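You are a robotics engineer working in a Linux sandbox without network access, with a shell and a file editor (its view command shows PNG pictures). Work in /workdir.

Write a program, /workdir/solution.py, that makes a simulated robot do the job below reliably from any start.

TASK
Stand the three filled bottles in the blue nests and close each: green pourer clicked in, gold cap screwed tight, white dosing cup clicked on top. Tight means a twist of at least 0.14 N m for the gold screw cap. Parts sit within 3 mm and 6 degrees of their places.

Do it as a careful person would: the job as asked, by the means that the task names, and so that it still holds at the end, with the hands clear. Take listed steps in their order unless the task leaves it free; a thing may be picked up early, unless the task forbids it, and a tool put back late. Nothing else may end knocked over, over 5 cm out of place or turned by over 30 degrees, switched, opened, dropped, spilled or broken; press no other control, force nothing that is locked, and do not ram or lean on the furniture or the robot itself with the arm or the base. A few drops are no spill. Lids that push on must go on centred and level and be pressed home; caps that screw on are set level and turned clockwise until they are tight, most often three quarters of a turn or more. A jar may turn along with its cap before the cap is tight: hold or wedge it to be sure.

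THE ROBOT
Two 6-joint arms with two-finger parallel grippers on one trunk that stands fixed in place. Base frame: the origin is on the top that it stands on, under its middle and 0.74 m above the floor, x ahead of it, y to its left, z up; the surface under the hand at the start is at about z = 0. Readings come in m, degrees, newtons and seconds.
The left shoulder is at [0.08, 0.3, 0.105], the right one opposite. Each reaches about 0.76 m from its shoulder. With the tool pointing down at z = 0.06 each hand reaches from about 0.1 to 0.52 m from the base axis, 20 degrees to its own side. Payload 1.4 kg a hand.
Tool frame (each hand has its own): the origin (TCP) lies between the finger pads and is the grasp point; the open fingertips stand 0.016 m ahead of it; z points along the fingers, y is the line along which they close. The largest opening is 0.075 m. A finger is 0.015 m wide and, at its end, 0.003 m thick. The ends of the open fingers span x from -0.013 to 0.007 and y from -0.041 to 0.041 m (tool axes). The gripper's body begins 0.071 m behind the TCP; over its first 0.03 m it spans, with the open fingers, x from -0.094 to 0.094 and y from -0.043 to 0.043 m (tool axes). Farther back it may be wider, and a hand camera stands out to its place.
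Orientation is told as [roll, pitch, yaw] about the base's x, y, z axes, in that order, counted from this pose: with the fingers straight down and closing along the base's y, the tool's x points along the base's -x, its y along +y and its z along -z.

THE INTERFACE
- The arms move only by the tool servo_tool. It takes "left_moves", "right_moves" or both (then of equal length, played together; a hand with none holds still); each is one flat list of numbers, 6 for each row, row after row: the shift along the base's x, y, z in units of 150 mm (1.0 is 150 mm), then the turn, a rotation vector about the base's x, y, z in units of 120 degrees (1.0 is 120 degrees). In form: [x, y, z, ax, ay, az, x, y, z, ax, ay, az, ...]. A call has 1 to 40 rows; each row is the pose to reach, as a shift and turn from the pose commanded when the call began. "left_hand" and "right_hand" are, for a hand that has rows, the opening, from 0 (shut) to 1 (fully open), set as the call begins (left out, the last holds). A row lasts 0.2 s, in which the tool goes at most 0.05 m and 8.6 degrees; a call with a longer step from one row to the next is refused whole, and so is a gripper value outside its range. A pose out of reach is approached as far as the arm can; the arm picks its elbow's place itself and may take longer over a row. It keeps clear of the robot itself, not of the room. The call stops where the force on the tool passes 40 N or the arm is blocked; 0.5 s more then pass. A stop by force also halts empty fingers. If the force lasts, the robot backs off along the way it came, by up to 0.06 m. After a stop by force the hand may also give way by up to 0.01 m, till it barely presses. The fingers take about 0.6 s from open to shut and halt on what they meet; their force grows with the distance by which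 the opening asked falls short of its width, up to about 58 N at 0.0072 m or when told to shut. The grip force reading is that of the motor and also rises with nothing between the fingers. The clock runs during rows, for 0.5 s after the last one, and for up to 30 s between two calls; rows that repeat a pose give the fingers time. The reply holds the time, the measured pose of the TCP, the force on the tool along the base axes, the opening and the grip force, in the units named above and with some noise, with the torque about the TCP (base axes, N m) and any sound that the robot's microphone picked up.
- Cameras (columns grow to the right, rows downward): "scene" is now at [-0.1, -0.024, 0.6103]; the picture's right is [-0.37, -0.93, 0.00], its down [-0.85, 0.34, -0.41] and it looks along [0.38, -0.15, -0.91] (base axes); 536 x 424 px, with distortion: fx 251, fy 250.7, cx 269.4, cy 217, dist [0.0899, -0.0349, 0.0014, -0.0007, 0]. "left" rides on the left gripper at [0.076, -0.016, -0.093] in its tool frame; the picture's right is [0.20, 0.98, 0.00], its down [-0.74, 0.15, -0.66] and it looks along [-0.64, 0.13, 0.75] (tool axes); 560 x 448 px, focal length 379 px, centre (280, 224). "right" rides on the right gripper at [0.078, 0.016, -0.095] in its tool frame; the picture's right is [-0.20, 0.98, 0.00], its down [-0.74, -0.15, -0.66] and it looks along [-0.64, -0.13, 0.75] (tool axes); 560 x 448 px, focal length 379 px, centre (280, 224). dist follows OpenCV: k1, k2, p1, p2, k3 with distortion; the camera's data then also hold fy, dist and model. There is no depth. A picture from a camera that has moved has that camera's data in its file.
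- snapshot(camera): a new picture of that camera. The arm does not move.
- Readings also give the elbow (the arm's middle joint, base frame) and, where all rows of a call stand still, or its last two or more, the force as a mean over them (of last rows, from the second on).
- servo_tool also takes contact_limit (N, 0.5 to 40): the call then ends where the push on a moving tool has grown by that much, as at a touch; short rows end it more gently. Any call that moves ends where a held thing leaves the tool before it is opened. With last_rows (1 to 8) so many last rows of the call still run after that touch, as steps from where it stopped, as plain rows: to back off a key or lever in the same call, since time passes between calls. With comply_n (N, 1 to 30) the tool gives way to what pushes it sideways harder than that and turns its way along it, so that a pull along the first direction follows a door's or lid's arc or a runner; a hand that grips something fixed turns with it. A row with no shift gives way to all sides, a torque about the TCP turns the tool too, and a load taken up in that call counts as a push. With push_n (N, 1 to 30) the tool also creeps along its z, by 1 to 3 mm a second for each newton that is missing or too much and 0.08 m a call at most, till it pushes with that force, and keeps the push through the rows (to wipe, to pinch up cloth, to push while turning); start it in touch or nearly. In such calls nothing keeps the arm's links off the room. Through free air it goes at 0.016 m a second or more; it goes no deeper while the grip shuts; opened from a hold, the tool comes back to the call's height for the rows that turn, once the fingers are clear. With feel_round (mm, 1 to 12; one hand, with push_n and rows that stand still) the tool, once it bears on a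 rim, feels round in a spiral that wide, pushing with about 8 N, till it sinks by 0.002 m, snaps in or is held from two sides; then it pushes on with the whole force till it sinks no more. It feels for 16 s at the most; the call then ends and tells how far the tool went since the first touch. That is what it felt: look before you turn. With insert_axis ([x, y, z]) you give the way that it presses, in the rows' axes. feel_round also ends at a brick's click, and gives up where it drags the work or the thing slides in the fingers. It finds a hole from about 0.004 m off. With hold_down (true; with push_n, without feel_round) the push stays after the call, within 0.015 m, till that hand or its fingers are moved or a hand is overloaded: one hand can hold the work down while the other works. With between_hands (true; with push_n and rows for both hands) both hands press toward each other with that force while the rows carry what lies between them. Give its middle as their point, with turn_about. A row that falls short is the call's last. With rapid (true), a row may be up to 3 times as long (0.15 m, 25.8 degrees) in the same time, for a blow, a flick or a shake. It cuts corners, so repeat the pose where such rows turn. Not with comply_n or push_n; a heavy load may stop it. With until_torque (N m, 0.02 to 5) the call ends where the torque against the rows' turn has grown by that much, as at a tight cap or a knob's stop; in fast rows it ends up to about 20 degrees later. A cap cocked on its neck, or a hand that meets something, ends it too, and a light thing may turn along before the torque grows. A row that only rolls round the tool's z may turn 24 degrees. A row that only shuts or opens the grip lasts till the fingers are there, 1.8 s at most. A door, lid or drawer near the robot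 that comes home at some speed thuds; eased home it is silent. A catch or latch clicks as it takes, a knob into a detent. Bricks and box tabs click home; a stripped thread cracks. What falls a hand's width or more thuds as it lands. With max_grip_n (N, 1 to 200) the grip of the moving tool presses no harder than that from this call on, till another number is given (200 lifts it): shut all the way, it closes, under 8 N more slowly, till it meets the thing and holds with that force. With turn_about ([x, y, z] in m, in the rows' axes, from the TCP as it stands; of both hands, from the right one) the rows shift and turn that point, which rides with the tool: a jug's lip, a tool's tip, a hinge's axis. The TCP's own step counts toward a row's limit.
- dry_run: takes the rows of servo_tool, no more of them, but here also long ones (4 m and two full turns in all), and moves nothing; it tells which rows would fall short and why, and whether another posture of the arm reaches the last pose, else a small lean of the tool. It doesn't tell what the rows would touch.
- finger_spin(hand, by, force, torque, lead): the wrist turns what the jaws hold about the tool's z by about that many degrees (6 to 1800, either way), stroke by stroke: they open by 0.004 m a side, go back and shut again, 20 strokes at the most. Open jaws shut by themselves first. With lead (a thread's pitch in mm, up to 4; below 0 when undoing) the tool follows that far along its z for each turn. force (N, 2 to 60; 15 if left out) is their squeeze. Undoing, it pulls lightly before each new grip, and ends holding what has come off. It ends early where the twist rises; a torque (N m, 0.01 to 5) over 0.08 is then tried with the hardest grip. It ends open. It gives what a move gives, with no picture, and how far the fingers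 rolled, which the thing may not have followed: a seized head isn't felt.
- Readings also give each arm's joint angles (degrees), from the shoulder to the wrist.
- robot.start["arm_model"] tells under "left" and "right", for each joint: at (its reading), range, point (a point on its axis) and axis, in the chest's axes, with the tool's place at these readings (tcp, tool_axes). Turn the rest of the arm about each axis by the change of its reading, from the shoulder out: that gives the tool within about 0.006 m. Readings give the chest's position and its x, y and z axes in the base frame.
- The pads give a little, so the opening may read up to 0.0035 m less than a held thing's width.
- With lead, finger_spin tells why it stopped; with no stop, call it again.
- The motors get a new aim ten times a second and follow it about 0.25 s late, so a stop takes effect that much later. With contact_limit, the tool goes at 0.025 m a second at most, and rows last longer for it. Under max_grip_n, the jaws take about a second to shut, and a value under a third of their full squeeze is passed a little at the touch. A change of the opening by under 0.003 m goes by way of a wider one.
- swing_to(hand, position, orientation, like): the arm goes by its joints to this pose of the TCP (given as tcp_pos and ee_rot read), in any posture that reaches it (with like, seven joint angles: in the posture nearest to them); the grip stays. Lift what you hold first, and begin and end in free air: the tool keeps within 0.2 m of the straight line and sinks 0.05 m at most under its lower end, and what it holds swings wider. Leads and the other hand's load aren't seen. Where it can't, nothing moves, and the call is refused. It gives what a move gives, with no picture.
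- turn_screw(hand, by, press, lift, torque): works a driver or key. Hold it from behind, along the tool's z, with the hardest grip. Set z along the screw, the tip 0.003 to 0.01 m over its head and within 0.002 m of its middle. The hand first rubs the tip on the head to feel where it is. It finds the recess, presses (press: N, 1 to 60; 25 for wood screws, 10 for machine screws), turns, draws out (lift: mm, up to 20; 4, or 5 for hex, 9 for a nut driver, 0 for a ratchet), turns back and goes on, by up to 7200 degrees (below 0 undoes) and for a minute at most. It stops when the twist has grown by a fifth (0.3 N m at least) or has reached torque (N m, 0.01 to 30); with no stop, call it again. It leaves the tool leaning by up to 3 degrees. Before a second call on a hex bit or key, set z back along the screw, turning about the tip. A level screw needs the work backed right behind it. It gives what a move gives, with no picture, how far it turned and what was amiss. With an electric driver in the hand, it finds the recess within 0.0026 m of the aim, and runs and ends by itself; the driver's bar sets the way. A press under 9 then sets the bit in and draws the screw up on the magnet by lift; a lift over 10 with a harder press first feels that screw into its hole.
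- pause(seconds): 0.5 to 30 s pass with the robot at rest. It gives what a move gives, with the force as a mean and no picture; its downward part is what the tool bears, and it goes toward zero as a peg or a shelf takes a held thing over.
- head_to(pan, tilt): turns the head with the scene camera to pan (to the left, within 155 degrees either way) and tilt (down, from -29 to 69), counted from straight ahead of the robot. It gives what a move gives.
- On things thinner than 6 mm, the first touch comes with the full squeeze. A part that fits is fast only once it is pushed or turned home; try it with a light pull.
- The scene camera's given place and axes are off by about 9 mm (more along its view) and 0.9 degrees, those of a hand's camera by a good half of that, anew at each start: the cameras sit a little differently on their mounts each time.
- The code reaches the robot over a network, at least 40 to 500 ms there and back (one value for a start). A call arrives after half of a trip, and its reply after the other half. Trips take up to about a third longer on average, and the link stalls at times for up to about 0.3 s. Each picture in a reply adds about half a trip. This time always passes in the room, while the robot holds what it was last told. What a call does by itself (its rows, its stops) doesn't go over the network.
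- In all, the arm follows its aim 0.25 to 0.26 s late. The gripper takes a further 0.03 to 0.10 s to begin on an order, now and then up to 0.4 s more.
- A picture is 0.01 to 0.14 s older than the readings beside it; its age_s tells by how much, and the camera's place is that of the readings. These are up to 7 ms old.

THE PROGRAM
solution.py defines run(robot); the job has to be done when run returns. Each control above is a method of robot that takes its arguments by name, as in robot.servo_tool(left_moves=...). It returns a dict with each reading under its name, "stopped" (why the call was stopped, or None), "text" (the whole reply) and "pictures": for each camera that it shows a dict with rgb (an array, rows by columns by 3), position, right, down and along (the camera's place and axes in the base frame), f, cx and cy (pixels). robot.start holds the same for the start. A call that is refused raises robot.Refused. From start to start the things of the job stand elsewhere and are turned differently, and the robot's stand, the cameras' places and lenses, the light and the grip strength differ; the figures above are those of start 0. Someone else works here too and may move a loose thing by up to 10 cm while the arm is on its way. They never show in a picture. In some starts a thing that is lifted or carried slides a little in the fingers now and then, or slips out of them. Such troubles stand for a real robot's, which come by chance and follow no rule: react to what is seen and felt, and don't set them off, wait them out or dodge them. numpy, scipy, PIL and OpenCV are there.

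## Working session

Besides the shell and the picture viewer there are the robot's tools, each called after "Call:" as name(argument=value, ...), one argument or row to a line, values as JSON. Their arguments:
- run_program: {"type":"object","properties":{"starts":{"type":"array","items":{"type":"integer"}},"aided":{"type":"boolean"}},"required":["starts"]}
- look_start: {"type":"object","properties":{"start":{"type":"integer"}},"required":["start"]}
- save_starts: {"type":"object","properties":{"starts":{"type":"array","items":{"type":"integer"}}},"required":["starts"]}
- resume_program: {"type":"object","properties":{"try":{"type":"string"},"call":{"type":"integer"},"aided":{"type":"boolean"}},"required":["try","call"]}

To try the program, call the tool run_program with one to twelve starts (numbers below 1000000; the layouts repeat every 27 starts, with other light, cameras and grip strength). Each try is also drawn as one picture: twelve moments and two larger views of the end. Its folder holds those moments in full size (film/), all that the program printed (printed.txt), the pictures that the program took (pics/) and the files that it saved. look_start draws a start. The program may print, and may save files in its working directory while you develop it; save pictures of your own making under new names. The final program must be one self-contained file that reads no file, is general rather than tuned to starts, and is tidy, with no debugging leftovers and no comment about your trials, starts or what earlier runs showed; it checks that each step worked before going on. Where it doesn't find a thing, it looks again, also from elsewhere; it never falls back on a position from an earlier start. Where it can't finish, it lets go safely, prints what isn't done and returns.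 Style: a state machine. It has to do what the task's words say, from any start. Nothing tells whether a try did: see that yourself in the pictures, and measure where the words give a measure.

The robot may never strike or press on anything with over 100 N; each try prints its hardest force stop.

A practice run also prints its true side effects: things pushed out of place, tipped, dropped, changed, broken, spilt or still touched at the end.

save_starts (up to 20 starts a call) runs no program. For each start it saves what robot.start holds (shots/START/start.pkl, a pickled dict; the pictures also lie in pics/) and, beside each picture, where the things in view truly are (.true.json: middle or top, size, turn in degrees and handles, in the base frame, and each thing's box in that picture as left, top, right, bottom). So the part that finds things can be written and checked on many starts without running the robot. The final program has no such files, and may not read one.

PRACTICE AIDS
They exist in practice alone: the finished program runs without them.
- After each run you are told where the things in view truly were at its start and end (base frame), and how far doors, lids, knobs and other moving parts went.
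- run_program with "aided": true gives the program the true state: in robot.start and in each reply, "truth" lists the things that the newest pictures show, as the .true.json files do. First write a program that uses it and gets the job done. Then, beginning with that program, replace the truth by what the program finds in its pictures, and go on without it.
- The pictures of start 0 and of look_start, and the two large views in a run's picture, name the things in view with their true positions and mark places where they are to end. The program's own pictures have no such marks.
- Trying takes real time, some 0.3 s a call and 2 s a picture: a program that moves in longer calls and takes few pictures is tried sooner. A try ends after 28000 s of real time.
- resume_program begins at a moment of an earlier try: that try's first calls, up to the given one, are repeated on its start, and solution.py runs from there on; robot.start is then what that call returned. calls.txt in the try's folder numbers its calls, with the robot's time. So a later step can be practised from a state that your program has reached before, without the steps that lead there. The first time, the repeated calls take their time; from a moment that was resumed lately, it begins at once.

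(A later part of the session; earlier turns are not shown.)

```bash
cd /workdir && cat src/p5_job.py | head -520
```

```text
from p4_arm import *  # build: drop


# ---------------------------------------------------------------- the job

class Part:
    """How a kind of part is handled. Lengths are in mm: the TCP's height over the foot and the width when
    held, and the foot's height where it first touches its place, where it has gone in, and where it ends."""

    def __init__(self, name, kind, hold, width, entry, inside, seat, squeeze, press, snaps=False):
        self.name, self.kind, self.shape = name, kind, CLOSE_SHAPES[kind]
        self.lean, self.slide = (rad(1), 0.02) if kind == "bottle" else (1e-5, 0.0)
        self.hold, self.width, self.entry, self.inside, self.seat = np.array([hold, width, entry, inside, seat]) * 1e-3
        self.squeeze, self.press, self.snaps = squeeze, press, snaps


STEPS = [Part("bottle", "bottle", 50, 34, 32, 17, 8, squeeze=30, press=2),
         Part("pourer", "pourer", 28, 20.2, 101, 97.5, 92, squeeze=30, press=11, snaps=True),
         Part("screw cap", "cap", 22, 26.6, 110, 96.5, 94, squeeze=200, press=4),
         Part("dosing cup", "cup", 22, 33, 113.5, 94, 89.5, squeeze=30, press=15, snaps=True)]
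BOTTLE, POURER, CAP, CUP = STEPS
CAP_HOME, CAP_GRIP = 0.0895, 0.1135  # heights of the tight cap's foot, and of the TCP that turns it
SNUG, TIGHT = 0.22, 0.32  # N m, well over the twist asked for because the reading is rough
CAP_PRESS, WEDGE_PUSH, WEDGE_LEAN, HARD_STROKE = 20, 15, rad(4.5), rad(26)
NECK_GRIP, PIVOT_SQUEEZE = 0.088, 3  # where and how hard a fallen bottle is taken
NESTS, MOST_MISHAPS, MOST_RAISINGS = 3, 25, 5
# Turns of the hand at a nest. The handy ones leave the most room between the hand and the arm's own base.
HANDY_TURNS, ODD_TURNS = (15, 22, 27, 32, 38), (0, -15, 50, -30, 65, -50, 80, -70)
# Offsets in mm, along the hand's x and y, at which a part that stays on the rim is tried again.
PECKS = np.array([(0, 0), (0, 0), (1.3, 0), (-1.3, 0), (0, 1.2), (0, -1.2), (2.6, 0), (-2.6, 0)]) * 1e-3
# Views as (radius, azimuth, height, hand's turn, pitch), for the right arm; they mirror for the left.
SURVEY = ([(0.19, azimuth, 0.165, 0, 0) for azimuth in np.linspace(-95, 95, 9)]
          + [(0.21, azimuth, 0.16, -80, 0) for azimuth in (70, 35, 0, -35)]
          + [(0.21, azimuth, 0.16, 80, 0) for azimuth in (-70, -35, 0, 35)]
          + [(0.21, 35, 0.19, 20, -15), (0.21, -50, 0.19, -20, -15)])
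SEARCH = [(radius, azimuth, height, turned, pitch) for azimuth in range(-105, 106, 15)
          for radius, height, turned, pitch in ((0.2, 0.19, 0, -15), (0.17, 0.16, 0, 0))] + SURVEY[9:17]


class Lost(Exception):
    """The part is no longer in the hand."""


class Held:
    """A part in the hand: its foot and axis in the camera's axes, kept up to date from pictures."""

    def __init__(self, part, arm, fit, pitch):
        self.part, self.arm, self.calibration, self.pitch = part, arm, arm.calibration, pitch
        self.foot, self.axis = fit.foot, fit.axis

    @property
    def middle(self):
        return self.foot + self.axis * self.part.shape.middle

    def in_tool(self):
        place, axes = self.calibration.mount()
        return place + axes @ self.foot, axes @ self.axis

    def spheres(self):
        """The room that the part takes, with some to spare below it in case it slides."""
        (foot, axis), shape = self.in_tool(), self.part.shape
        lowest = 0.6 * shape.radius - max(self.part.hold + self.part.slide - foot[2], 0) * (self.part.slide > 0)
        return [(*(foot + axis * z), shape.radius) for z in np.arange(lowest, shape.height, 0.015)]

    def gauge(self, picture):
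        """Follow any sliding or tipping in the fingers; false if the part isn't seen."""
        shape, (across, between, _) = self.part.shape, self.calibration.mount()[1]

        def look(tilt, slide):
            axis = turn(between * tilt) @ self.axis
            foot = self.middle - axis * (shape.middle + 0.6 * slide)
            spans = np.array([slide * axis, 0.4 * slide * across, 0.0015 * between])
            return Fit(picture, shape, scan(picture, shape, foot, axis, spans), axis, lean=self.part.lean)

        fit = look(0, 0.008)
        if fit.match < (0.92 if self.part is BOTTLE else 0.6) or norm(fit.foot - self.foot) > 0.003:
            tilts = rad([0, -3, 3, -6, 6, -9, 9, -12, 12]) if self.part is BOTTLE else [0]
            fit = max([fit] + [look(tilt, self.part.hold * 0.5) for tilt in tilts], key=lambda fit: round(fit.match * 25))
        trace(self, "gauge", fit)  # build: drop
        if fit.match < 0.35:
            return False
        shift, ray = fit.foot - self.foot, unit(self.middle)
        deeper = ray * (shift @ ray)
        slid = norm(shift - 0.65 * deeper) > 0.0008
        self.foot, self.axis = fit.foot if slid else fit.foot - deeper, fit.axis
        return True

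    def pose(self, foot, yaw, most_lean=rad(6)):
        """The tool's pose that stands the part on this spot: upright, or leaning as little as the wrist allows."""
        own_foot, axis = self.in_tool()
        upright = tool_down(yaw, self.pitch)
        upright = turn(np.cross(upright @ axis, UP)) @ upright
        hinge = about(2, self.arm.chain.bearing(foot)[1])[:, 1]
        rots = turn(-np.outer(np.linspace(0, most_lean, 13), hinge)) @ upright
        places = foot - rots @ own_foot
        best = np.argmax(within_limits(self.calibration.joints_for(places, rots)))
        return places[best], rots[best]

    @property
    def height(self):
        tcp, rot = self.arm.pose
        return (tcp + rot @ self.in_tool()[0])[2]


class Job:
    """The state machine. Each state is a method that returns the next one, or None at the end."""

    def __init__(self, robot):
        self.arms = [Arm(robot, hand) for hand in ("right", "left")]
        self.arms.sort(key=lambda arm: -blue_near(robot.start["pictures"]["scene"], arm.chain))
        self.things, self.nests, self.ways_tried = [], [], []
        self.part = self.target = self.source = self.nest = self.spot = self.held = self.yaw = self.pitch = None
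        self.placed, self.felt_home, self.attempts, self.turns_left = False, False, 0, 0.0
        self.fallen, self.raisings = None, 0
        self.tries = {part: 0 for part in STEPS}
        self.given_up = set()

    @property
    def arm(self):
        return self.arms[0]

    @property
    def calibration(self):
        return self.arm.calibration

    def run(self):
        state, mishaps = self.survey, 0
        while state and mishaps <= MOST_MISHAPS:
            try:
                trace(self, state)  # build: drop
                state = state()
            except (Halt, Lost, ValueError) as trouble:
                print(f"{state.__name__}: {trouble}")
                mishaps += 1
                state = self.recover if mishaps < MOST_MISHAPS else self.abandon
        self.report()

    # ------------------------------------------------------------ knowledge

    def loose(self, kind=None):
        return [thing for thing in self.things if not thing.gone and thing.kind != "nest" and kind in (None, thing.kind)]

    def confirmed(self):
        """The loose parts of the kind in question that have shown in more than one picture."""
        return [thing for thing in self.loose(self.part.kind) if len(thing.fits) > 1]

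    def lacking(self):
        return len(self.nests) < NESTS or len(self.confirmed()) < len(self.open_nests(self.part))

    def open_nests(self, part):
        return [nest for nest in self.nests if len(nest.stack) == STEPS.index(part) and nest not in self.given_up]

    def planner(self, opening, without=None):
        cylinders = [(*thing.foot[:2], thing.shape.radius, thing.foot[2] + thing.shape.height)
                     for thing in self.loose() + self.nests if thing is not without]
        cylinders += [(*nest.foot[:2], 0.018, nest.stack[-1].seat + nest.stack[-1].shape.height)
                      for nest in self.nests if nest.stack and nest is not without]
        return Planner(self.arm, cylinders, opening, self.held.spheres() if self.held else ())

    def observe(self):
        """Take a picture and bring the map up to date with it; things that should show but don't are dropped."""
        picture = self.arm.snapshot()
        fits = [fit for fit in self.calibration.detect(picture, 0.06) if fit.shape.kind == "nest" or all(
            norm((self.calibration.place_of(fit) - nest.foot)[:2]) > 0.03 for nest in self.nests)]
        gather(self.calibration, fits, self.things, 0.01)
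        place, axes = self.calibration.camera(picture.q)
        standing = [(thing.foot, thing.shape) for thing in self.loose()]
        standing += [(nest.foot + UP * done.seat, done.shape) for nest in self.nests for done in nest.stack]
        for thing in self.loose():
            core = (solid(thing.shape.core, thing.foot, UP) - place) @ axes
            if thing.fits[-1].picture is picture:
                thing.doubt = 0
            elif 0.05 < core[:, 2].min() < 0.4 and picture.shows(picture.project(core)).mean() > 0.95:
                nearer = [(solid(np.concatenate(shape.bulk), foot, UP) - place) @ axes for foot, shape in standing
                          if norm(foot - place) < norm(thing.foot - place) - 0.005]
                hidden = picture.covered([body for body in nearer if body[:, 2].min() > 0.02])
                thing.doubt += picture.shows(picture.project(core), hidden).mean() > 0.9
                thing.gone = thing.doubt >= min(len(thing.fits), 2)
        self.calibration.adjust(self.things)
        self.nests += [thing for thing in self.things
                       if thing.kind == "nest" and len(thing.fits) > 1 and thing not in self.nests][:NESTS - len(self.nests)]
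        picture.release()
        return picture

    def find_place(self, picture):
        """The point on the bench under the middle of the nest, or of the bottle in it; None if that doesn't show."""
        calibration, nest = self.calibration, self.nest
        place, axes = calibration.camera(picture.q)
        parts = STEPS[:STEPS.index(self.part) + (not self.held)]
        bodies = [[(solid(piece, nest.foot + UP * z, UP) - place) @ axes for piece in part.shape.bulk
                   for z in (part.seat, min(part.seat, CAP_HOME))] for part in parts]
        in_hand = [solid(piece, self.held.foot, self.held.axis) for piece in self.part.shape.bulk] if self.held else []
        fit = calibration.locate(picture, nest.shape, nest.foot, 0.006, 0.003, picture.covered(sum(bodies, in_hand), 4))
        foot = calibration.place_of(fit)
        trace(self, "target", fit, foot)  # build: drop
        seen = fit.match * fit.seen > 0.25
        if self.part is BOTTLE:
            return foot if seen else None
        foot, seat = foot if seen else nest.foot, UP * BOTTLE.seat
        fit = calibration.locate(picture, SHOULDER_RING, foot + seat, 0.006, 0, picture.covered(sum(bodies[1:], in_hand), 4))
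        trace(self, "target", fit, calibration.place_of(fit))  # build: drop
        return calibration.place_of(fit) - seat if fit.match * fit.seen > 0.17 else None

    # ------------------------------------------------------------ moves

    def view(self, arm, radius, azimuth, height, turned, pitch):
        azimuth, turned = rad(azimuth) * -arm.chain.side, rad(turned) * -arm.chain.side
        return arm.reach(arm.chain.polar(radius, azimuth, height), tool_down(azimuth + turned, rad(pitch)), rad(12))

    def go(self, goal, then=(), opening=None):
        """Travel to the goal's joints if there is a clear way there, and on through then; false if not."""
        legs = self.planner(opening or self.arm.opening).route(goal, then, self.held.pitch if self.held else 0.0)
        if legs is None:
            return False
        if opening:
            self.arm.grip(opening)
        self.arm.travel([[q] for q in legs], 0.022 if self.held else 0.035)
        return True

    def rise(self, height):
        """Straight up, as far toward this height as the arm gets."""
        tcp, rot = self.arm.pose
        heights = np.linspace(0, max(height - tcp[2], 0), 9)[1:]
        column = self.arm.reach(tcp + np.outer(heights, UP), rot, rad(12))
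        column = column[np.cumprod(np.isfinite(column[:, 0])) > 0]
        if len(column):
            self.arm.play(column + self.arm.trim, 0.015)

    def over_nest(self, height):
        """Joints for the hand at this height over the top of the part on the nest."""
        top = self.part.seat + self.part.shape.height
        return self.arm.reach(self.nest.foot + UP * (top + height), tool_down(self.yaw), rad(12))

    def check_grip(self):
        if self.arm.opening < EMPTY_OPENING:
            self.held = None
            raise Lost(f"the {self.part.name} has left the hand")

    # ------------------------------------------------------------ states

    def survey(self):
        """Look round with the arm next to the nests, which also calibrates it."""
        for arm in self.arms:
            azimuth = deg(arm.chain.bearing(arm.pose[0])[1]) * -arm.chain.side
            arm.travel([[self.view(arm, arm.chain.bearing(arm.pose[0])[0], azimuth, 0.15, 0, 0)],
                        [self.view(arm, 0.19, azimuth, 0.165, 0, 0)]])
        for _ in self.arms:
            arm, idle = self.arms
            idle.travel([[self.view(idle, radius, -75, 0.165, 0, 0)] for radius in (0.19, 0.26)])
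            pictures = []
            for view in SURVEY:
                arm.travel([[self.view(arm, *view)]], 0.035)
                pictures.append(arm.snapshot())
            arm.calibration.learn_mount(pictures, arm.opening)
            for picture in pictures:
                arm.calibration.hide_fingers(picture, arm.opening)
            self.things = map_out(arm.calibration, pictures)
            self.nests = sorted((thing for thing in self.things if thing.kind == "nest"), key=lambda nest: -len(nest.fits))[:NESTS]
            if len(self.nests) > 1:
                break
            self.arms.reverse()
        return self.choose

    def choose(self):
        """Settle on the next kind of part, and on what to do about it."""
        self.part = next((part for part in STEPS if self.open_nests(part)), None)
        if self.part is None:
            return self.withdraw
        self.placed, self.felt_home, self.attempts, self.arm.clicks = False, False, 0, 0
        self.tries[self.part] += 1
        if self.tries[self.part] > 12:
            self.given_up.update(self.open_nests(self.part))
            return self.choose
        self.nest = next((nest for nest in self.open_nests(self.part) if nest.unfastened), None)
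        return self.revisit if self.nest else self.search if self.lacking() else self.approach

    def revisit(self):
        """Go back to a nest whose top part has come loose or is in doubt."""
        self.nest.unfastened = False
        for turned in HANDY_TURNS + ODD_TURNS:
            self.yaw = self.arm.chain.bearing(self.nest.foot)[1] + rad(turned) * self.arm.chain.side
            if self.go(self.over_nest(0.045), [self.over_nest(0.016)], self.part.width + 0.016):
                return self.inspect
        self.given_up.add(self.nest)
        return self.choose

    def search(self):
        """Look from more places, beginning near where such a part was last seen, until none is missing."""
        hints = [thing for thing in self.things if thing.kind == self.part.kind and thing not in self.confirmed()]
        last = max(hints, key=lambda thing: (thing is self.target, not thing.gone)).foot if hints else self.arm.pose[0]
        azimuth = deg(self.arm.chain.bearing(last)[1]) * -self.arm.chain.side
        for view in sorted(SEARCH, key=lambda view: abs(view[1] + 0.5 * view[3] - azimuth)):
            if self.go(self.view(self.arm, *view), opening=FULL_OPENING):
                picture = self.observe()
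                if not self.lacking():
                    break
                if self.part is BOTTLE and self.source is not None and self.raisings < MOST_RAISINGS:
                    self.fallen = self.calibration.detect_fallen(picture)
                    if self.fallen:
                        return self.stand_up
        if not self.loose(self.part.kind):
            self.given_up.update(self.open_nests(self.part))
            return self.choose
        return self.approach

    def raising(self, neck, heading, flipped, tipped):
        """Joints from above a fallen bottle down to its neck, and on in an arc to over its foot; the hand tips along."""
        shape, angles = FALLEN_BOTTLE, np.linspace(0, np.pi / 2, 16)[:, None]
        edge, hinge = neck - heading * shape.middle - UP * shape.radius, np.cross(heading, UP)
        arc = edge + turn(hinge * angles) @ (heading * NECK_GRIP + UP * shape.radius)
        rots = turn(hinge * angles * tipped / 90) @ tool_down(np.arctan2(heading[1], heading[0]) + np.pi * flipped)
        arc -= 0.01 * rots[..., 2]
        column = arc[0] + np.outer(np.linspace(0.08, 0, 7), UP)
        return self.arm.reach(column, rots[0], rad(12)), self.arm.reach(arc, rots, rad(12))

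    def stand_up(self):
        """Take a fallen bottle by the neck, so lightly that it pivots between the pads, and raise it onto its foot."""
        arm = self.arm
        self.raisings += 1
        for tipped, flipped in product((25, 15, 0), (0, 1)):
            column, arc = self.raising(*self.fallen, flipped, tipped)
            if self.planner(0.045).clearance(np.vstack([column, arc])) > 0.002 and self.go(column[0], [*column[1:], *arc], 0.045):
                break
        else:
            return self.choose
        match, *fallen = self.calibration.locate_fallen(arm.snapshot(), *self.fallen)
        trace(self, "way", tipped, flipped, match)  # build: drop
        if match < 0.5:
            return self.choose
        column, arc = self.raising(*fallen, flipped, tipped)
        arm.play(column[:-1], 0.015)
        arm.settle(*self.calibration.tool(column[-1]), 0.001)
        trace(self, "peek")  # build: drop
        arm.grip(0, PIVOT_SQUEEZE)
        trace(self, "peek")  # build: drop
        for piece in np.array_split(arc, 4):
            arm.play(piece + arm.trim, 0.006)
            trace(self, "peek")  # build: drop
        arm.move(*self.calibration.tool(arc[-1]), -3 * UP)
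        trace(self, "peek")  # build: drop
        arm.grip(0.05)
        self.rise(0.16)
        self.observe()
        trace(self, "peek")  # build: drop
        return self.choose

    def column(self, foot, yaw, pitch):
        """Joints from above a part down to the grasp."""
        heights = self.part.hold + np.linspace(0.075 if self.part is BOTTLE else 0.06, 0, 7)
        return self.arm.reach(foot + np.outer(heights, UP), tool_down(yaw, pitch), rad(12))

    def grasps(self, thing):
        """Ways to take a thing, each (cost, yaw, pitch): upright fingers, wide gaps and new directions are best."""
        planner = self.planner(self.part.width + 0.026, without=thing)
        radius, azimuth = self.arm.chain.bearing(thing.foot)
        farther = self.arm.chain.polar(radius + 0.006, azimuth, thing.foot[2] + self.part.hold + 0.004)
        ways = []
        for pitch in (0, -10, -20, -30, -40):
            for turned in range(-105, 106, 15):
                yaw = azimuth + rad(turned)
                if np.isfinite(self.arm.reach(farther, tool_down(yaw, rad(pitch)))).all():
                    gap = planner.clearance(self.column(thing.foot, yaw, rad(pitch)))
                    tried = sum(norm(foot - thing.foot) < 0.02 and abs(wrap(old - yaw)) < rad(20) for foot, old in self.ways_tried)
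                    if gap > 0.003:
                        ways.append((3 * abs(pitch) + 0.25 * abs(turned) + 4e3 * max(0.015 - gap, 0) + 40 * tried, yaw, rad(pitch)))
        return ways

    def approach(self):
        """Go above the part that is easiest to take, and look at it."""
        calibration, part = self.calibration, self.part
        ways = [(cost + 200 * self.arm.chain.bearing(thing.foot)[0] + 60 * thing.doubt + 60 / len(thing.fits), yaw, pitch, thing)
                for thing in self.confirmed() or self.loose(part.kind) for cost, yaw, pitch in self.grasps(thing)]
        for _, self.yaw, self.pitch, self.target in sorted(ways, key=lambda way: way[0])[:40]:
            self.ways_tried.append((self.target.foot, self.yaw))
            column = self.column(self.target.foot, self.yaw, self.pitch)
            if self.go(column[0], column[1:], part.width + 0.026):
                break
        else:
            raise Halt(f"no clear way to a {part.name}")
        thing, picture = self.target, self.observe()
        if thing.fits[-1].picture is picture:
            self.source = calibration.place_of(thing.fits[-1], part.shape.floor)
            return self.pick
        moved = any(other.fits[-1].picture is picture and norm(other.foot - thing.foot) < 0.03 for other in self.loose(part.kind))
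        fit = calibration.locate(picture, thing.shape, thing.foot, 0.012, 0.015)
        trace(self, "faint", moved, fit.match)  # build: drop
        if fit.match > 0.5 and not moved:
            self.source = calibration.place_of(fit)
            return self.pick
        thing.gone = True
        return self.choose

    def pick(self):
        """Come down round the part and take it."""
        column = self.column(self.source, self.yaw, self.pitch)
        if self.planner(self.arm.opening, without=self.target).clearance(column) < 0.002:
            return self.choose
        self.arm.play(column, 0.015)
        self.target.gone = True
        return self.grasp(self.source)

    def grasp(self, foot):
        """With the fingers round the part: centre on it by eye, grip it, note how it sits in the hand, and lift."""
        part, arm, self.placed = self.part, self.arm, False
        fit = self.calibration.locate(arm.snapshot(), part.shape, foot, 0.008, 0.006, lean=part.lean)
        trace(self, "grasp", fit, foot)  # build: drop
        if fit.match < 0.5:
            self.rise(foot[2] + part.hold + 0.07)
            return self.choose
        foot = self.calibration.place_of(fit)
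        arm.settle(foot + UP * part.hold, tool_down(self.yaw, self.pitch), 0.0008)
        arm.grip(0, part.squeeze)
        fit = self.calibration.locate(arm.snapshot(), part.shape, foot, 0.005, 0.003, lean=part.lean)
        trace(self, "gripped", fit, foot)  # build: drop
        if fit.match < 0.3 or abs(arm.opening - part.width) > 0.003:
            raise Lost(f"the {part.name} isn't properly in the fingers")
        self.held = Held(part, arm, fit, self.pitch)
        self.rise(foot[2] + part.hold + part.slide + 0.07)
        return self.carry

    def carry(self):
        """Take the part to just above a nest that waits for it, with the hand turned so that it has room there."""
        part, arm, chain = self.part, self.arm, self.arm.chain
        self.check_grip()
        if part.slide:
            self.held.gauge(arm.snapshot())
            self.rise(arm.pose[0][2] + 0.07 + part.slide - self.held.height)
        nests = sorted(self.open_nests(part), key=lambda nest: chain.bearing(nest.foot)[0], reverse=bool(self.held.pitch))
        for self.nest in nests:
            radius, azimuth = chain.bearing(self.nest.foot)
            planner = self.planner(part.width + 0.014, without=self.nest)
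            for inward, turns in ((0.012, HANDY_TURNS), (0.008, HANDY_TURNS), (0.004, HANDY_TURNS), (0.0, HANDY_TURNS + ODD_TURNS)):
                for turned in turns:
                    self.yaw = azimuth + rad(turned) * chain.side
                    feet = [(radius, part.entry + part.slide + 0.012, 12), (radius, part.entry + 0.003, 6),
                            (radius - inward, part.entry, 12), (radius - inward, part.seat, 3)]
                    path = np.array([arm.reach(*self.held.pose(chain.polar(r, azimuth, z), self.yaw, rad(lean)))
                                     for r, z, lean in feet])
                    if planner.clearance(path) > 0.005 and self.go(path[0], path[1:]):
                        return self.insert
        return self.set_down

    def align(self, peck):
        """Bring the part's foot just over its place, going by pictures that show both; returns that place."""
        spot = None
        for _ in range(4):
            self.check_grip()
            picture = self.arm.snapshot()
            found = self.find_place(picture) if self.held.gauge(picture) else None
            if found is None:
                break
            spot = found + tool_down(self.yaw)[:, :2] @ peck
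            tcp, rot = self.held.pose(spot + UP * (self.part.entry + 0.003), self.yaw)
            trace(self, "align", tcp)  # build: drop
            if norm((tcp - self.arm.pose[0]) * [1, 1, 0.3]) < 0.0006:
                break
            self.arm.settle(tcp, rot, 0.0004)
        return spot

    def lower(self, spot):
        """Let the part down in steps, wiggling it where it catches; true once it has gone in."""
        part, arm, held = self.part, self.arm, self.held
        height, wiggles = part.entry, 2

        def caught():
            lag = held.height - spot[2] - height
            return not arm.clicks and height + lag > part.inside and lag > max(0.002, 0.005 - 0.001 * arm.wrench[2])

        while height > part.seat - 0.001 and not arm.clicks:
            height = max(height - 0.0045, part.seat - 0.001)
            arm.move(*held.pose(spot + UP * height, self.yaw), step=0.004)
            trace(self, "lower", height, spot)  # build: drop
            while caught():
                if not wiggles:
                    return False
                wiggles -= 1
                self.wiggle(np.r_[spot[:2], held.height - 0.004])
                trace(self, "wiggled", height, spot)  # build: drop
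        return arm.clicks > 0 if arm.clicks else held.height - spot[2] < part.inside + 0.003

    def wiggle(self, foot):
        """Twist the lightly pressed part to and fro while its foot goes round a small spiral."""
        share = np.linspace(0, 1, 25)[1:]
        spiral = 0.003 * np.sin(np.pi * share)[:, None] * np.c_[np.cos(4 * np.pi * share), np.sin(4 * np.pi * share), 0 * share]
        for twist in rad([8, 4, 0]):
            yaws = self.yaw - twist * np.sin(6 * np.pi * share)
            path = [self.arm.loaded(*self.held.pose(foot + offset, yaw), np.zeros(3)) for offset, yaw in zip(spiral, yaws)]
            if self.arm.allowed(path).all():
                return self.arm.send(path + path[-1:])

    def insert(self):
        """Put the part in its place and press it home; where it stays on the rim, lift it and try again."""
        part, arm, nest = self.part, self.arm, self.nest
        for peck in PECKS:
            self.spot = self.align(peck)
            if self.spot is not None and self.lower(self.spot):
                break
            arm.move(*self.held.pose(nest.foot + UP * (part.entry + 0.012), self.yaw, rad(12)))
            if arm.clicks < 0 and part is CAP:
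                nest.stack, nest.unfastened = nest.stack[:-1], True
                return self.set_down
            arm.clicks = 0
        else:
            return self.set_down
        self.press(self.held.pose(self.spot + UP * part.seat, self.yaw), part.press * np.array([1, 1, 1.6] if part.snaps else [1, 1]))
        arm.grip(part.width + 0.016)
        self.held, self.placed, self.felt_home = None, True, part is BOTTLE
        return self.inspect

    def press(self, pose, forces):
        """Press down with one force after the other, from the height at which the tool is, until a click; then ease off."""
        for force in [*forces, 0]:
            if self.arm.clicks <= 0 or not force:
                self.arm.move(np.r_[pose[0][:2], self.arm.pose[0][2]], pose[1], -UP * force, 0.005)
                trace(self, "pressed", force / 1e3, self.nest.foot)  # build: drop

    def sight_on_nest(self):
        """The place under the part that is on the nest and the height of its foot, or None if it doesn't show."""
        part, picture = self.part, self.arm.snapshot()
        spot, shape = self.find_place(picture), MOUNTED_SHAPES[part.kind]
```

```bash
cd /workdir && sed -n 520,740p src/p5_job.py
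```

```text
        spot, shape = self.find_place(picture), MOUNTED_SHAPES[part.kind]
        if spot is None:
            return None
        fit = self.calibration.locate(picture, shape, spot + UP * (part.seat + 0.004), 0.004, 0.01)
        eye = self.calibration.camera(picture.q)[0]
        ray = self.calibration.place_of(fit) + UP * shape.middle - eye
        foot = eye + ray * ((spot - eye)[:2] @ ray[:2]) / (ray[:2] @ ray[:2]) - UP * shape.middle
        trace(self, "mounted", fit, foot, spot)  # build: drop
        if fit.match < 0.5:
            return None
        return spot, (self.calibration.place_of(fit) if part is BOTTLE else foot)[2] - spot[2]

    def inspect(self):
        """Look at the part on the nest, and see to whatever it still needs."""
        part, arm = self.part, self.arm
        self.rise(part.seat + part.shape.height + 0.028)
        sight = self.sight_on_nest()
        for height in (0.03, 0.045):
            if sight is None:
                arm.travel([[self.over_nest(height)]])
                sight = self.sight_on_nest()
        if sight is None and not self.placed:
            return self.choose
        home = CAP_HOME if part is CAP else part.seat
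        self.spot, height = sight or (self.spot, home if self.felt_home else part.seat)
        self.attempts += 1
        if (self.felt_home or part.snaps and arm.clicks > 0) and height < home + (0.006 if part is BOTTLE else 0.003):
            self.nest.stack.append(part)
            if part.snaps and arm.clicks <= 0:
                print(f"A {part.name} is pressed down to its height, but no click was heard.")
        elif self.attempts > 5:
            self.given_up.add(self.nest)
        elif height > part.inside + 0.003:
            arm.move(self.spot + UP * (height + part.hold), tool_down(self.yaw))
            self.pitch = 0.0
            return self.grasp(self.spot + UP * height)
        elif part is CAP:
            self.turns_left = (height - CAP_HOME) / 0.003
            return self.screw
        else:
            return self.press_home
        return self.choose

    def press_home(self):
        """Press the part down with the fingertips."""
        part, arm = self.part, self.arm
        tcp, rot = self.spot + UP * (part.seat + part.shape.height + 0.016), tool_down(self.yaw)
        arm.settle(tcp + UP * 0.012, rot)
        arm.grip(0.014)
        arm.move(tcp, rot, step=0.004)
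        self.press((tcp, rot), [2] if part is BOTTLE else part.press * np.array([0.7, 1, 1.2 + 0.2 * self.attempts]))
        self.felt_home = part is BOTTLE or self.attempts > 3
        arm.move(tcp + UP * 0.012, rot)
        arm.grip(part.width + 0.016)
        return self.inspect

    def screwing_aim(self, yaw, load=0.0, side=0, inward=0.0):
        """The aim for a hand at the cap; a load of 1 presses on it, and side (1 or -1) then leans it toward one finger,
        to wedge the bottle in its nest. The hand keeps a little away from the arm's base, where room is scarce."""
        outward = unit((self.spot - self.arm.chain.base) * [1, 1, 0])
        sideways = tool_down(yaw)[:, 1] * side * load
        tcp = self.spot + UP * CAP_GRIP + 0.009 * sideways + (0.002 - inward) * outward
        rot = turn(np.cross(UP, sideways) * WEDGE_LEAN) @ tool_down(yaw)
        return self.arm.loaded(tcp, rot, WEDGE_PUSH * sideways + load * (2 * outward - CAP_PRESS * UP))

    def stroke_range(self, side):
        """The highest and lowest yaw of the longest stroke that the hand can get to and make."""
        turns = rad(np.arange(0, 200, 5))
        for inward in (0.002 + 0.001 * self.attempts, 0.001):
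            usable = []
            for sense in (-1, 1):
                free, *pressed = (self.arm.allowed([self.screwing_aim(yaw, load, side, inward) for yaw in self.yaw + sense * turns])
                                  for load in (0, 0.4, 1))
                usable = np.r_[usable[:0:-1], np.cumprod(free) * np.all(pressed, 0)]
            yaws = self.yaw + np.r_[-turns[:0:-1], turns]
            firsts, ends = np.flatnonzero(np.diff(np.r_[0, usable, 0])).reshape(-1, 2).T
            high, low = max(zip(yaws[ends - 1], yaws[firsts]), key=lambda span: span[0] - span[1], default=(self.yaw,) * 2)
            trace(self, "range", high, low)  # build: drop
            if high - low > rad(28):
                break
        return high, low

    def screw(self):
        """Turn the cap down stroke by stroke, pressing so that the bottle stays put."""
        self.arm.settle(self.spot + UP * CAP_GRIP, tool_down(self.yaw), 0.0008)
        high, low = self.stroke_range(0)
        wanted = np.clip(self.turns_left, 0, 1.5) * 2 * np.pi
        strokes = int(np.ceil(wanted / max(high - low, rad(10))))
        for _ in range(strokes):
            angle = min(wanted / strokes, high - low)
            self.stroke((high + low + angle) / 2, angle)
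        return self.tighten

    def tighten(self):
        """Wedge the bottle and turn on until the twist rises; two short, harder strokes make sure."""
        azimuth = self.arm.chain.bearing(self.spot)[1]
        side, (high, low) = max(((side, self.stroke_range(side)) for side in (1, -1)), key=lambda way: way[1][0] - way[1][1])
        angle = min(high - low, rad(75))
        start = np.clip(azimuth + angle / 2, low + angle, high)
        for _ in range(int(rad(300) / max(angle, rad(20)))):
            self.felt_home = self.stroke(start, angle, side, SNUG)
            starts = max(self.yaw, min(low + HARD_STROKE, high)), start
            if self.felt_home and all(self.stroke(yaw, min(yaw - low, HARD_STROKE), side, TIGHT) for yaw in starts):
                break
        return self.inspect

    def stroke(self, start, angle, side=0, twist=None):
        """Grip the cap at the start yaw, turn it clockwise and let go; true if the twist rose to the one given."""
        arm, tight = self.arm, False
        arm.play([self.screwing_aim(yaw) for yaw in np.linspace(self.yaw, start, 30)])
        self.yaw, trim = start, arm.trim
        if twist:  # a tight cap rolls toward the pads' front edge, so it is gripped a little behind their middle
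            arm.settle(self.spot + UP * CAP_GRIP + 0.0015 * tool_down(start)[:, 0], tool_down(start), 0.001)
        arm.grip(0, CAP.squeeze)
        arm.trim = trim
        if abs(arm.opening - CAP.width) > 0.003:
            self.placed = False
            raise Lost("the screw cap isn't between the fingers")
        arm.play([self.screwing_aim(start, 1, side)], 0.012)
        trace(self, "turned", side)  # build: drop
        path = [self.screwing_aim(yaw, 1, side) for yaw in np.linspace(start, start - angle, int(np.clip(deg(angle) / 1.5, 8, 38)))]
        try:
            arm.send(path, until_torque=twist) if twist else arm.play(path)
        except Halt as stop:
            trace(self, "halt", str(stop))  # build: drop
            if not re.search("torque|twist", str(stop)):
                raise
            tight = True
        self.yaw = start + wrap(yaw_of(arm.pose[1]) - start + angle / 2) - angle / 2
        trace(self, "turned", side)  # build: drop
        arm.play([self.screwing_aim(self.yaw)], 0.012)
        arm.grip(CAP.width + 0.016)
        trace(self, "turned", 9)  # build: drop
        return tight

    def set_down(self):
        """Stand the part on the bench again, to take it anew; if that took a slanted hand, then in a handier place.
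        The bench is known to be there only between the things that stand on it."""
        held, arm = self.held, self.arm
        azimuth = arm.chain.bearing(self.source)[1]
        bench = Delaunay([thing.foot[:2] for thing in self.things if len(thing.fits) > 1] + [a.chain.base[:2] for a in self.arms])
        spots = [arm.chain.polar(r, azimuth + rad(aside), 0) for aside in (0, 10, -10, 20, -20) for r in (0.38, 0.34, 0.3)]
        spots = [spot for spot in spots if bench.find_simplex(spot[:2]) >= 0 and all(
            norm((thing.foot - spot)[:2]) > (0.06 if thing.kind == "bottle" else 0.1) for thing in self.loose() + self.nests)]
        planner, self.nest = self.planner(held.part.width + 0.02), None
        for spot in spots + [self.source] if held.pitch else [self.source] + spots:
            for turned in sorted(range(-105, 106, 15), key=abs):
                tcp, rot = held.pose(spot, arm.chain.bearing(spot)[1] + rad(turned))
                column = arm.reach(tcp + np.outer(np.linspace(0.06, 0.012, 7), UP), rot, rad(12))
                if np.isfinite(arm.reach(tcp, rot)).all() and planner.clearance(column) > 0.003 and self.go(column[0], column[1:]):
                    self.yaw = arm.chain.bearing(spot)[1] + rad(turned)
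                    held.gauge(arm.snapshot())
                    tcp, rot = held.pose(spot, self.yaw)
                    arm.settle(tcp + UP * 0.012, rot, 0.001)
                    arm.move(tcp, rot, -3 * UP, 0.004)
                    arm.grip(held.part.width + 0.02)
                    self.held = None
                    self.rise(tcp[2] + 0.07)
                    self.observe()
                    return self.choose
        raise Halt("no clear way to set the part down")

    def recover(self):
        """After a mishap: take the load off, get clear, and carry on from what the hand holds."""
        arm = self.arm
        arm.play([arm.q], 0.01)
        if self.held:
            arm.grip(0, self.part.squeeze)
            self.check_grip()
        else:
            if self.part and arm.opening > EMPTY_OPENING:
                arm.grip(max(arm.opening, self.part.width + 0.02))
            arm.aim, arm.trim = arm.q, np.zeros(6)
        self.rise(0.15)
        self.felt_home = False
        if self.held:
            return self.carry
        return self.revisit if self.nest else self.choose if self.things else self.survey

    def abandon(self):
        """Too much has gone wrong: lower what the hand holds until it touches down, let go and get clear."""
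        arm = self.arm
        if self.held:
            tcp, rot = arm.pose
            with suppress(Halt):
                arm.send(arm.reach(tcp - np.outer(np.linspace(0, self.held.height, 20), UP), rot, rad(12)), contact_limit=4)
            self.held = None
        arm.grip(FULL_OPENING)
        self.rise(0.15)
        return self.withdraw

    def withdraw(self):
        azimuth = deg(self.arm.chain.bearing(self.arm.pose[0])[1]) * -self.arm.chain.side
        self.go(self.view(self.arm, RING, min(azimuth, -60), CRUISE, 0, 0))

    def report(self):
        done = [len(nest.stack) for nest in self.nests] + [0] * (NESTS - len(self.nests))
        lacks = [f"nest {number} lacks its " + ", ".join(part.name for part in STEPS[count:])
                 for number, count in enumerate(done, 1) if count < len(STEPS)]
        print("Not done: " + "; ".join(lacks) if lacks else "All three bottles stand closed in their nests.")


def blue_near(scene, chain):
    """How many strongly blue pixels of the scene picture lie on the bench near an arm's base."""
    hue, saturation, value = cv2.split(cv2.cvtColor(scene["rgb"], cv2.COLOR_RGB2HSV))
    rows, columns = np.nonzero((hue > 97) & (hue < 116) & (saturation > 150) & (value > 90))
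    place, axes = camera_pose(scene)
    rays = np.c_[(columns - scene["cx"]) / scene["f"], (rows - scene["cy"]) / scene["f"], np.ones(len(rows))] @ axes.T
    return np.sum(chain.bearing(place + rays * (0.025 - place[2]) / rays[:, 2:])[0] < 0.28)


def run(robot):
    Job(robot).run()
```

```bash
cd /workdir && cat src/p4_arm.py
```

```text
from p3_calib import *  # build: drop


# ---------------------------------------------------------------- moving

FULL_OPENING, EMPTY_OPENING = 0.075, 0.012
RING, CRUISE = 0.2, 0.17  # radius and height at which the hand swings round its base


class Halt(Exception):
    """A move ended early or could not be made."""


class Arm:
    """One arm. Poses are true ones, as the calibration has them; joint vectors are the motors' readings."""

    def __init__(self, robot, hand):
        self.robot, self.hand, self.chain = robot, hand, Chain(hand)
        self.calibration = Calibration(self.chain, hand, robot.start)
        self.clicks = 0  # clicks heard, less the pops of parts that came loose again
        self.read(robot.start)
        self.aim, self.trim = self.q, np.zeros(6)

    def read(self, reply):
        self.q = self.chain.joints(*read_pose(reply, self.hand))
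        self.opening = reply[self.hand + "_opening"]
        self.wrench = np.r_[reply[self.hand + "_wrist_force"], reply[self.hand + "_wrist_torque"]]
        sounds = " ".join(re.findall(r"heard:.*", reply.get("text", "")))
        self.clicks += sounds.count("snap") + sounds.count("click") - sounds.count("pop")

    @property
    def pose(self):
        return self.calibration.tool(self.q)

    def snapshot(self):
        data = self.robot.snapshot(camera=self.hand)["pictures"][self.hand]
        picture = Picture(data)
        picture.q = self.calibration.joints_of(data)
        self.calibration.hide_fingers(picture, self.opening)
        return picture

    def rows(self, path):
        (start, facing), (places, rots) = self.chain.pose(self.aim), self.chain.pose(np.asarray(path))
        rows = np.c_[(places - start) / 0.15, turn_between(rots, facing) / rad(120)]
        return {self.hand + "_moves": rows.ravel().tolist()}

    def paced(self, path, step, angle):
        """How many steps of this length or angle each point of a path of joint vectors lies from its start."""
        places, rots = self.chain.pose(path)
        turns = norm(turn_between(rots[1:], rots[:-1]), axis=1)
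        return np.r_[0, np.cumsum(np.maximum(norm(np.diff(places, axis=0), axis=1) / step, turns / angle) + 1e-9)]

    def play(self, path, step=0.03):
        """Go through the joint vectors, easing in and out, at most step metres a row."""
        path = finer(np.vstack([self.aim, checked(path)]))
        marks = self.paced(path, step, rad(8))
        pieces = int(marks[-1] / 25) + 1
        ease = np.linspace(0, 1, int(1.5 * marks[-1] / pieces) + 2)[1:]
        for piece in range(pieces):
            rows = along(path, marks, (piece + ease ** 2 * (3 - 2 * ease)) * marks[-1] / pieces)
            self.send(np.vstack([rows, rows[-1]]))

    def send(self, path, **options):
        """One call. A stop leaves the aim where the tool is; a row out of reach leaves it as near as it came."""
        try:
            reply = self.robot.servo_tool(**self.rows(checked(path)), **options)
        except self.robot.Refused as refusal:
            raise Halt(str(refusal)) from refusal
        self.read(reply)
        before, self.aim = np.vstack([self.aim, path]), path[-1]
        if reply["stopped"]:
            self.aim, self.trim = self.q, np.zeros(6)
            raise Halt(reply["stopped"])
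        short = re.search(r"out of reach.*?\(row (\d+):.*?short by ([\d.]+) m and ([\d.]+)", reply["text"])
        if short:
            ends = before[int(short[1]) - 1:][:2]
            missed = max(float(short[2]) / 0.004, float(short[3])) / self.paced(ends, 0.004, rad(1))[-1]
            self.aim = ends[1] + (ends[0] - ends[1]) * min(missed, 1)
            if self.paced(np.array([self.aim, path[-1]]), 0.012, rad(6))[-1] > 1:
                raise Halt("a pose is out of reach")

    def grip(self, opening, force=None):
        options = {self.hand + "_hand": min(opening / FULL_OPENING, 1.0)}
        if force:
            options["max_grip_n"] = force
        self.send([self.aim] * (6 if force else 3), **options)

    def allowed(self, path):
        """Which of at most 40 joint vectors the robot would reach, going through them in turn."""
        path = np.asarray(path)
        reached = np.cumprod(within_limits(path, rad(0.8))) > 0
        if reached.any():
            try:
                text = self.robot.dry_run(**self.rows(path[reached]))["text"]
            except self.robot.Refused:
                return reached & False
            for rows in re.findall(r"fall short: rows? ([\d, ]+)", text):
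                reached[[int(row) - 1 for row in re.findall(r"\d+", rows)]] = False
        return reached

    def first_refused(self, path):
        """The first joint vector on the way through a path that the robot would not reach, or None."""
        path = finer(np.vstack([self.aim, path]))
        marks = self.paced(path, 0.02, rad(10))
        rows = along(path, marks, np.linspace(0, marks[-1], min(int(marks[-1]) + 3, 41))[1:])
        return next(iter(rows[~self.allowed(rows)]), None)

    def travel(self, legs, step=0.03):
        """Play free moves; where the arm comes to rest then tells what it has really been told."""
        self.trim = np.zeros(6)
        for leg in legs:
            self.play(leg, step)
            self.aim = self.aim + 0.3 * (self.q - self.aim)

    def loaded(self, tcp, rot, force):
        """The aim at which the soft joints hold the tool in this pose and press with this force."""
        q = self.calibration.joints_for(tcp, rot)
        return q + self.trim + self.chain.jacobian(q)[:, :3] @ force / JOINT_STIFFNESS

    def move(self, tcp, rot, force=(0, 0, 0), step=0.01):
        self.play([self.loaded(tcp, rot, force)], step)

    def settle(self, tcp, rot, tolerance=0.0005):
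        """Move to a pose in free air, and trim the aim until the readings agree with it."""
        self.move(tcp, rot)
        for _ in range(3):
            if norm((self.pose[0] - tcp) * [1, 1, 0.5]) < tolerance:
                return
            self.correct(tcp, rot)
            self.move(tcp, rot)

    def correct(self, tcp, rot):
        self.trim = np.clip(self.trim + self.calibration.joints_for(tcp, rot) - self.q, -rad(2), rad(2))

    def reach(self, tcp, rot, most_lean=0.0):
        """Joints for poses, the tool leaning outward as little as it must; NaN where that isn't enough."""
        tcp, rot = np.asarray(tcp), np.asarray(rot)
        swing = about(2, self.chain.bearing(tcp)[1])
        best = np.full(np.broadcast_shapes(tcp.shape[:-1], rot.shape[:-2]) + (6,), np.nan)
        for lean in np.arange(most_lean, -1e-9, -rad(2)):
            q = self.calibration.joints_for(tcp, swing @ about(1, -lean) @ np.swapaxes(swing, -1, -2) @ rot)
            best = np.where((within_limits(q) & (q[..., 2] > STRETCHED_ELBOW))[..., None], q, best)
        return best


def checked(path):
    if not np.isfinite(path).all():
        raise Halt("a pose is out of reach")
    return path


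def finer(path, angle=rad(3)):
    counts = np.nan_to_num(np.abs(np.diff(path, axis=0)).max(1) / angle).astype(int) + 1
    return np.vstack([path[:1]] + [np.linspace(a, b, n + 1)[1:] for a, b, n in zip(path, path[1:], counts)])


def along(path, marks, wanted):
    return np.stack([np.interp(wanted, marks, joint) for joint in path.T], -1)


# ---------------------------------------------------------------- keeping clear

# Spheres (x, y, z, radius) in the right tool's axes; for the fingers, y counts from the pad's face.
FINGER_SPHERES = np.array([(1, 2, 11, 6), (-1, 3, -4, 9), (-8, 7, -24, 15), (-17, 12, -52, 22)]) * 1e-3
HAND_SPHERES = np.array([(x, y, -96, 26) for x in (-74, -44, -14) for y in (-24, 24)]
                        + [(82, 16, -100, 24), (40, 10, -110, 24), (-44, 0, -130, 38), (-44, 0, -170, 38)]) * 1e-3
MAST_FOOT, MAST_TOP, MAST_RADIUS = np.array([0.043, 0.0, 0.0]), np.array([-0.205, 0.0, 0.6]), 0.02
LANDMARKS = np.array([(0, 0, 0), (80, 0, -90), (-90, 0, -90)]) * 1e-3  # points that tell two poses of a hand apart


class Planner:
    """Finds ways for an arm among upright cylinders, each (x, y, radius, top), and past the robot's mast."""

    def __init__(self, arm, cylinders, opening, load=()):
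        self.arm, self.chain, self.refused = arm, arm.chain, []
        fixed = [(0, 0, 0.048, 0.06), (*(self.chain.base[:2] * [1, -1]), 0.07, 0.45)]
        self.cylinders = np.array(list(cylinders) + fixed)
        fingers = [(FINGER_SPHERES + [0, opening / 2, 0, 0]) * [1, side, 1, 1] for side in (1, -1)]
        self.spheres = np.vstack([*fingers, HAND_SPHERES * [1, -self.chain.side, 1, 1], np.reshape(load, (-1, 4))])

    def clearance(self, path):
        """The least gap along a path of joint vectors; -1 if a part of it is out of reach."""
        return self.gaps(finer(np.asarray(path), rad(2))).min() if np.isfinite(path).all() else -1.0

    def gaps(self, q):
        """For each joint vector, the gap to the things, to the mast, and to poses that the robot has refused."""
        tcp, rot = self.arm.calibration.tool(q)
        (_, elbow, wrist, centre), frames = self.chain.links(q + self.arm.calibration.error(q))
        links = [elbow * share + wrist * (1 - share) for share in np.linspace(0, 1, 6)] + [centre + 0.064 * frames[2][..., 0]]
        centres = np.concatenate([tcp[:, None] + self.spheres[:, :3] @ np.swapaxes(rot, 1, 2), np.stack(links, 1)], 1)
        radii = np.r_[self.spheres[:, 3], np.full(len(links), 0.036)]
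        aside = norm(centres[..., None, :2] - self.cylinders[:, :2], axis=-1) - self.cylinders[:, 2]
        over = centres[..., 2:] - self.cylinders[:, 3]
        things = np.hypot(np.maximum(aside, 0), np.maximum(over, 0)).min(-1)
        mast = norm(np.cross(centres - MAST_FOOT, unit(MAST_TOP - MAST_FOOT)), axis=-1) - MAST_RADIUS
        gaps = (np.minimum(things, mast) - radii).min(-1)
        if self.refused:
            apart = norm(self.landmarks(q)[:, None] - self.landmarks(np.array(self.refused)), axis=-1)
            gaps = np.minimum(gaps, apart.max(-1).min(-1) - 0.01)
        return gaps

    def landmarks(self, q):
        tcp, rot = self.chain.pose(q)
        return tcp[:, None] + LANDMARKS @ np.swapaxes(rot, 1, 2)

    def waypoints(self, ends, pitch):
        """Joints of places at about cruising height: all round the arm's base, and in a fan out to each end."""
        spots = list(product((0.15, 0.18, RING, 0.24), rad(np.arange(-135, 136, 15)), [CRUISE], rad([-90, -45, 0, 45, 90])))
        for tcp, rot in zip(*self.arm.calibration.tool(ends)):
            radius, azimuth = self.chain.bearing(tcp)
            turns = [wrap(yaw_of(rot) - azimuth), *rad([-90, 0, 90])]
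            radii = [radius, radius + 0.02] + list(np.arange(RING, radius - 0.02, 0.04))
            spots += product(radii, azimuth + rad(np.arange(-30, 31, 10)), (CRUISE, CRUISE - 0.025), turns)
        radius, azimuth, height, turned = np.array(spots).T
        q = self.arm.reach(self.chain.polar(radius, azimuth, height), tool_down(azimuth + turned, pitch), rad(16))
        return q[np.isfinite(q[:, 0])]

    def route(self, goal, then=(), pitch=0.0):
        """Joint vectors that lead to the goal's with as much room as there is, such that the robot will go along
        them and on through then; or None."""
        ends = np.array([self.arm.q, goal])
        nodes = np.vstack([ends, self.waypoints(ends, pitch)])
        for _ in range(6):
            gaps, way = self.gaps(nodes), None
            for wanted in (0.016, 0.005):
                if way is None:
                    usable = (gaps > wanted) | (np.arange(len(nodes)) < 2)
                    way = self.shortest(nodes[usable], np.minimum(gaps[usable] - 0.003, wanted))
            if way is None:
                break
            refused = self.arm.first_refused([*way, *then])
            if refused is None:
                return way
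            ending = self.landmarks(finer(np.array([goal, *then])))
            if norm(ending - self.landmarks(refused[None]), axis=-1).max(-1).min() < 0.02:
                break
            self.refused.append(refused)
        return None

    def shortest(self, nodes, needed):
        """A* from node 0 to node 1. Long swings are made near the base, where nothing tall and unmapped stands."""
        places = self.arm.calibration.tool(nodes)[0]
        radius, azimuth = self.chain.bearing(places)

        def effort(a):
            return norm(places - places[a], axis=1) + 0.04 * np.abs(nodes[:, 5] - nodes[a, 5])

        ahead, came, queue = 1.8 * effort(1), {}, [(0.0, 0.0, 0, 0)]
        for _ in range(1500):
            while queue and queue[0][3] in came:
                heapq.heappop(queue)
            if not queue:
                break
            _, spent, before, node = heapq.heappop(queue)
            if node and self.clearance(nodes[[before, node]]) < min(needed[before], needed[node]):
                continue
            came[node] = before
            if node == 1:
                way = [1]
                while came[way[0]]:
                    way.insert(0, came[way[0]])
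                return nodes[way]
            outer = np.maximum(radius, radius[node])
            low = np.maximum(CRUISE - 0.02 - np.minimum(places[:, 2], places[node, 2]), 0)
            cost = spent + effort(node) + 0.03 + 25 * low * norm((places - places[node])[:, :2], axis=1)
            for other in np.flatnonzero((outer < 0.245) | (outer * np.abs(azimuth - azimuth[node]) < 0.12)):
                if other not in came:
                    heapq.heappush(queue, (cost[other] + ahead[other], cost[other], node, other))
        return None
```

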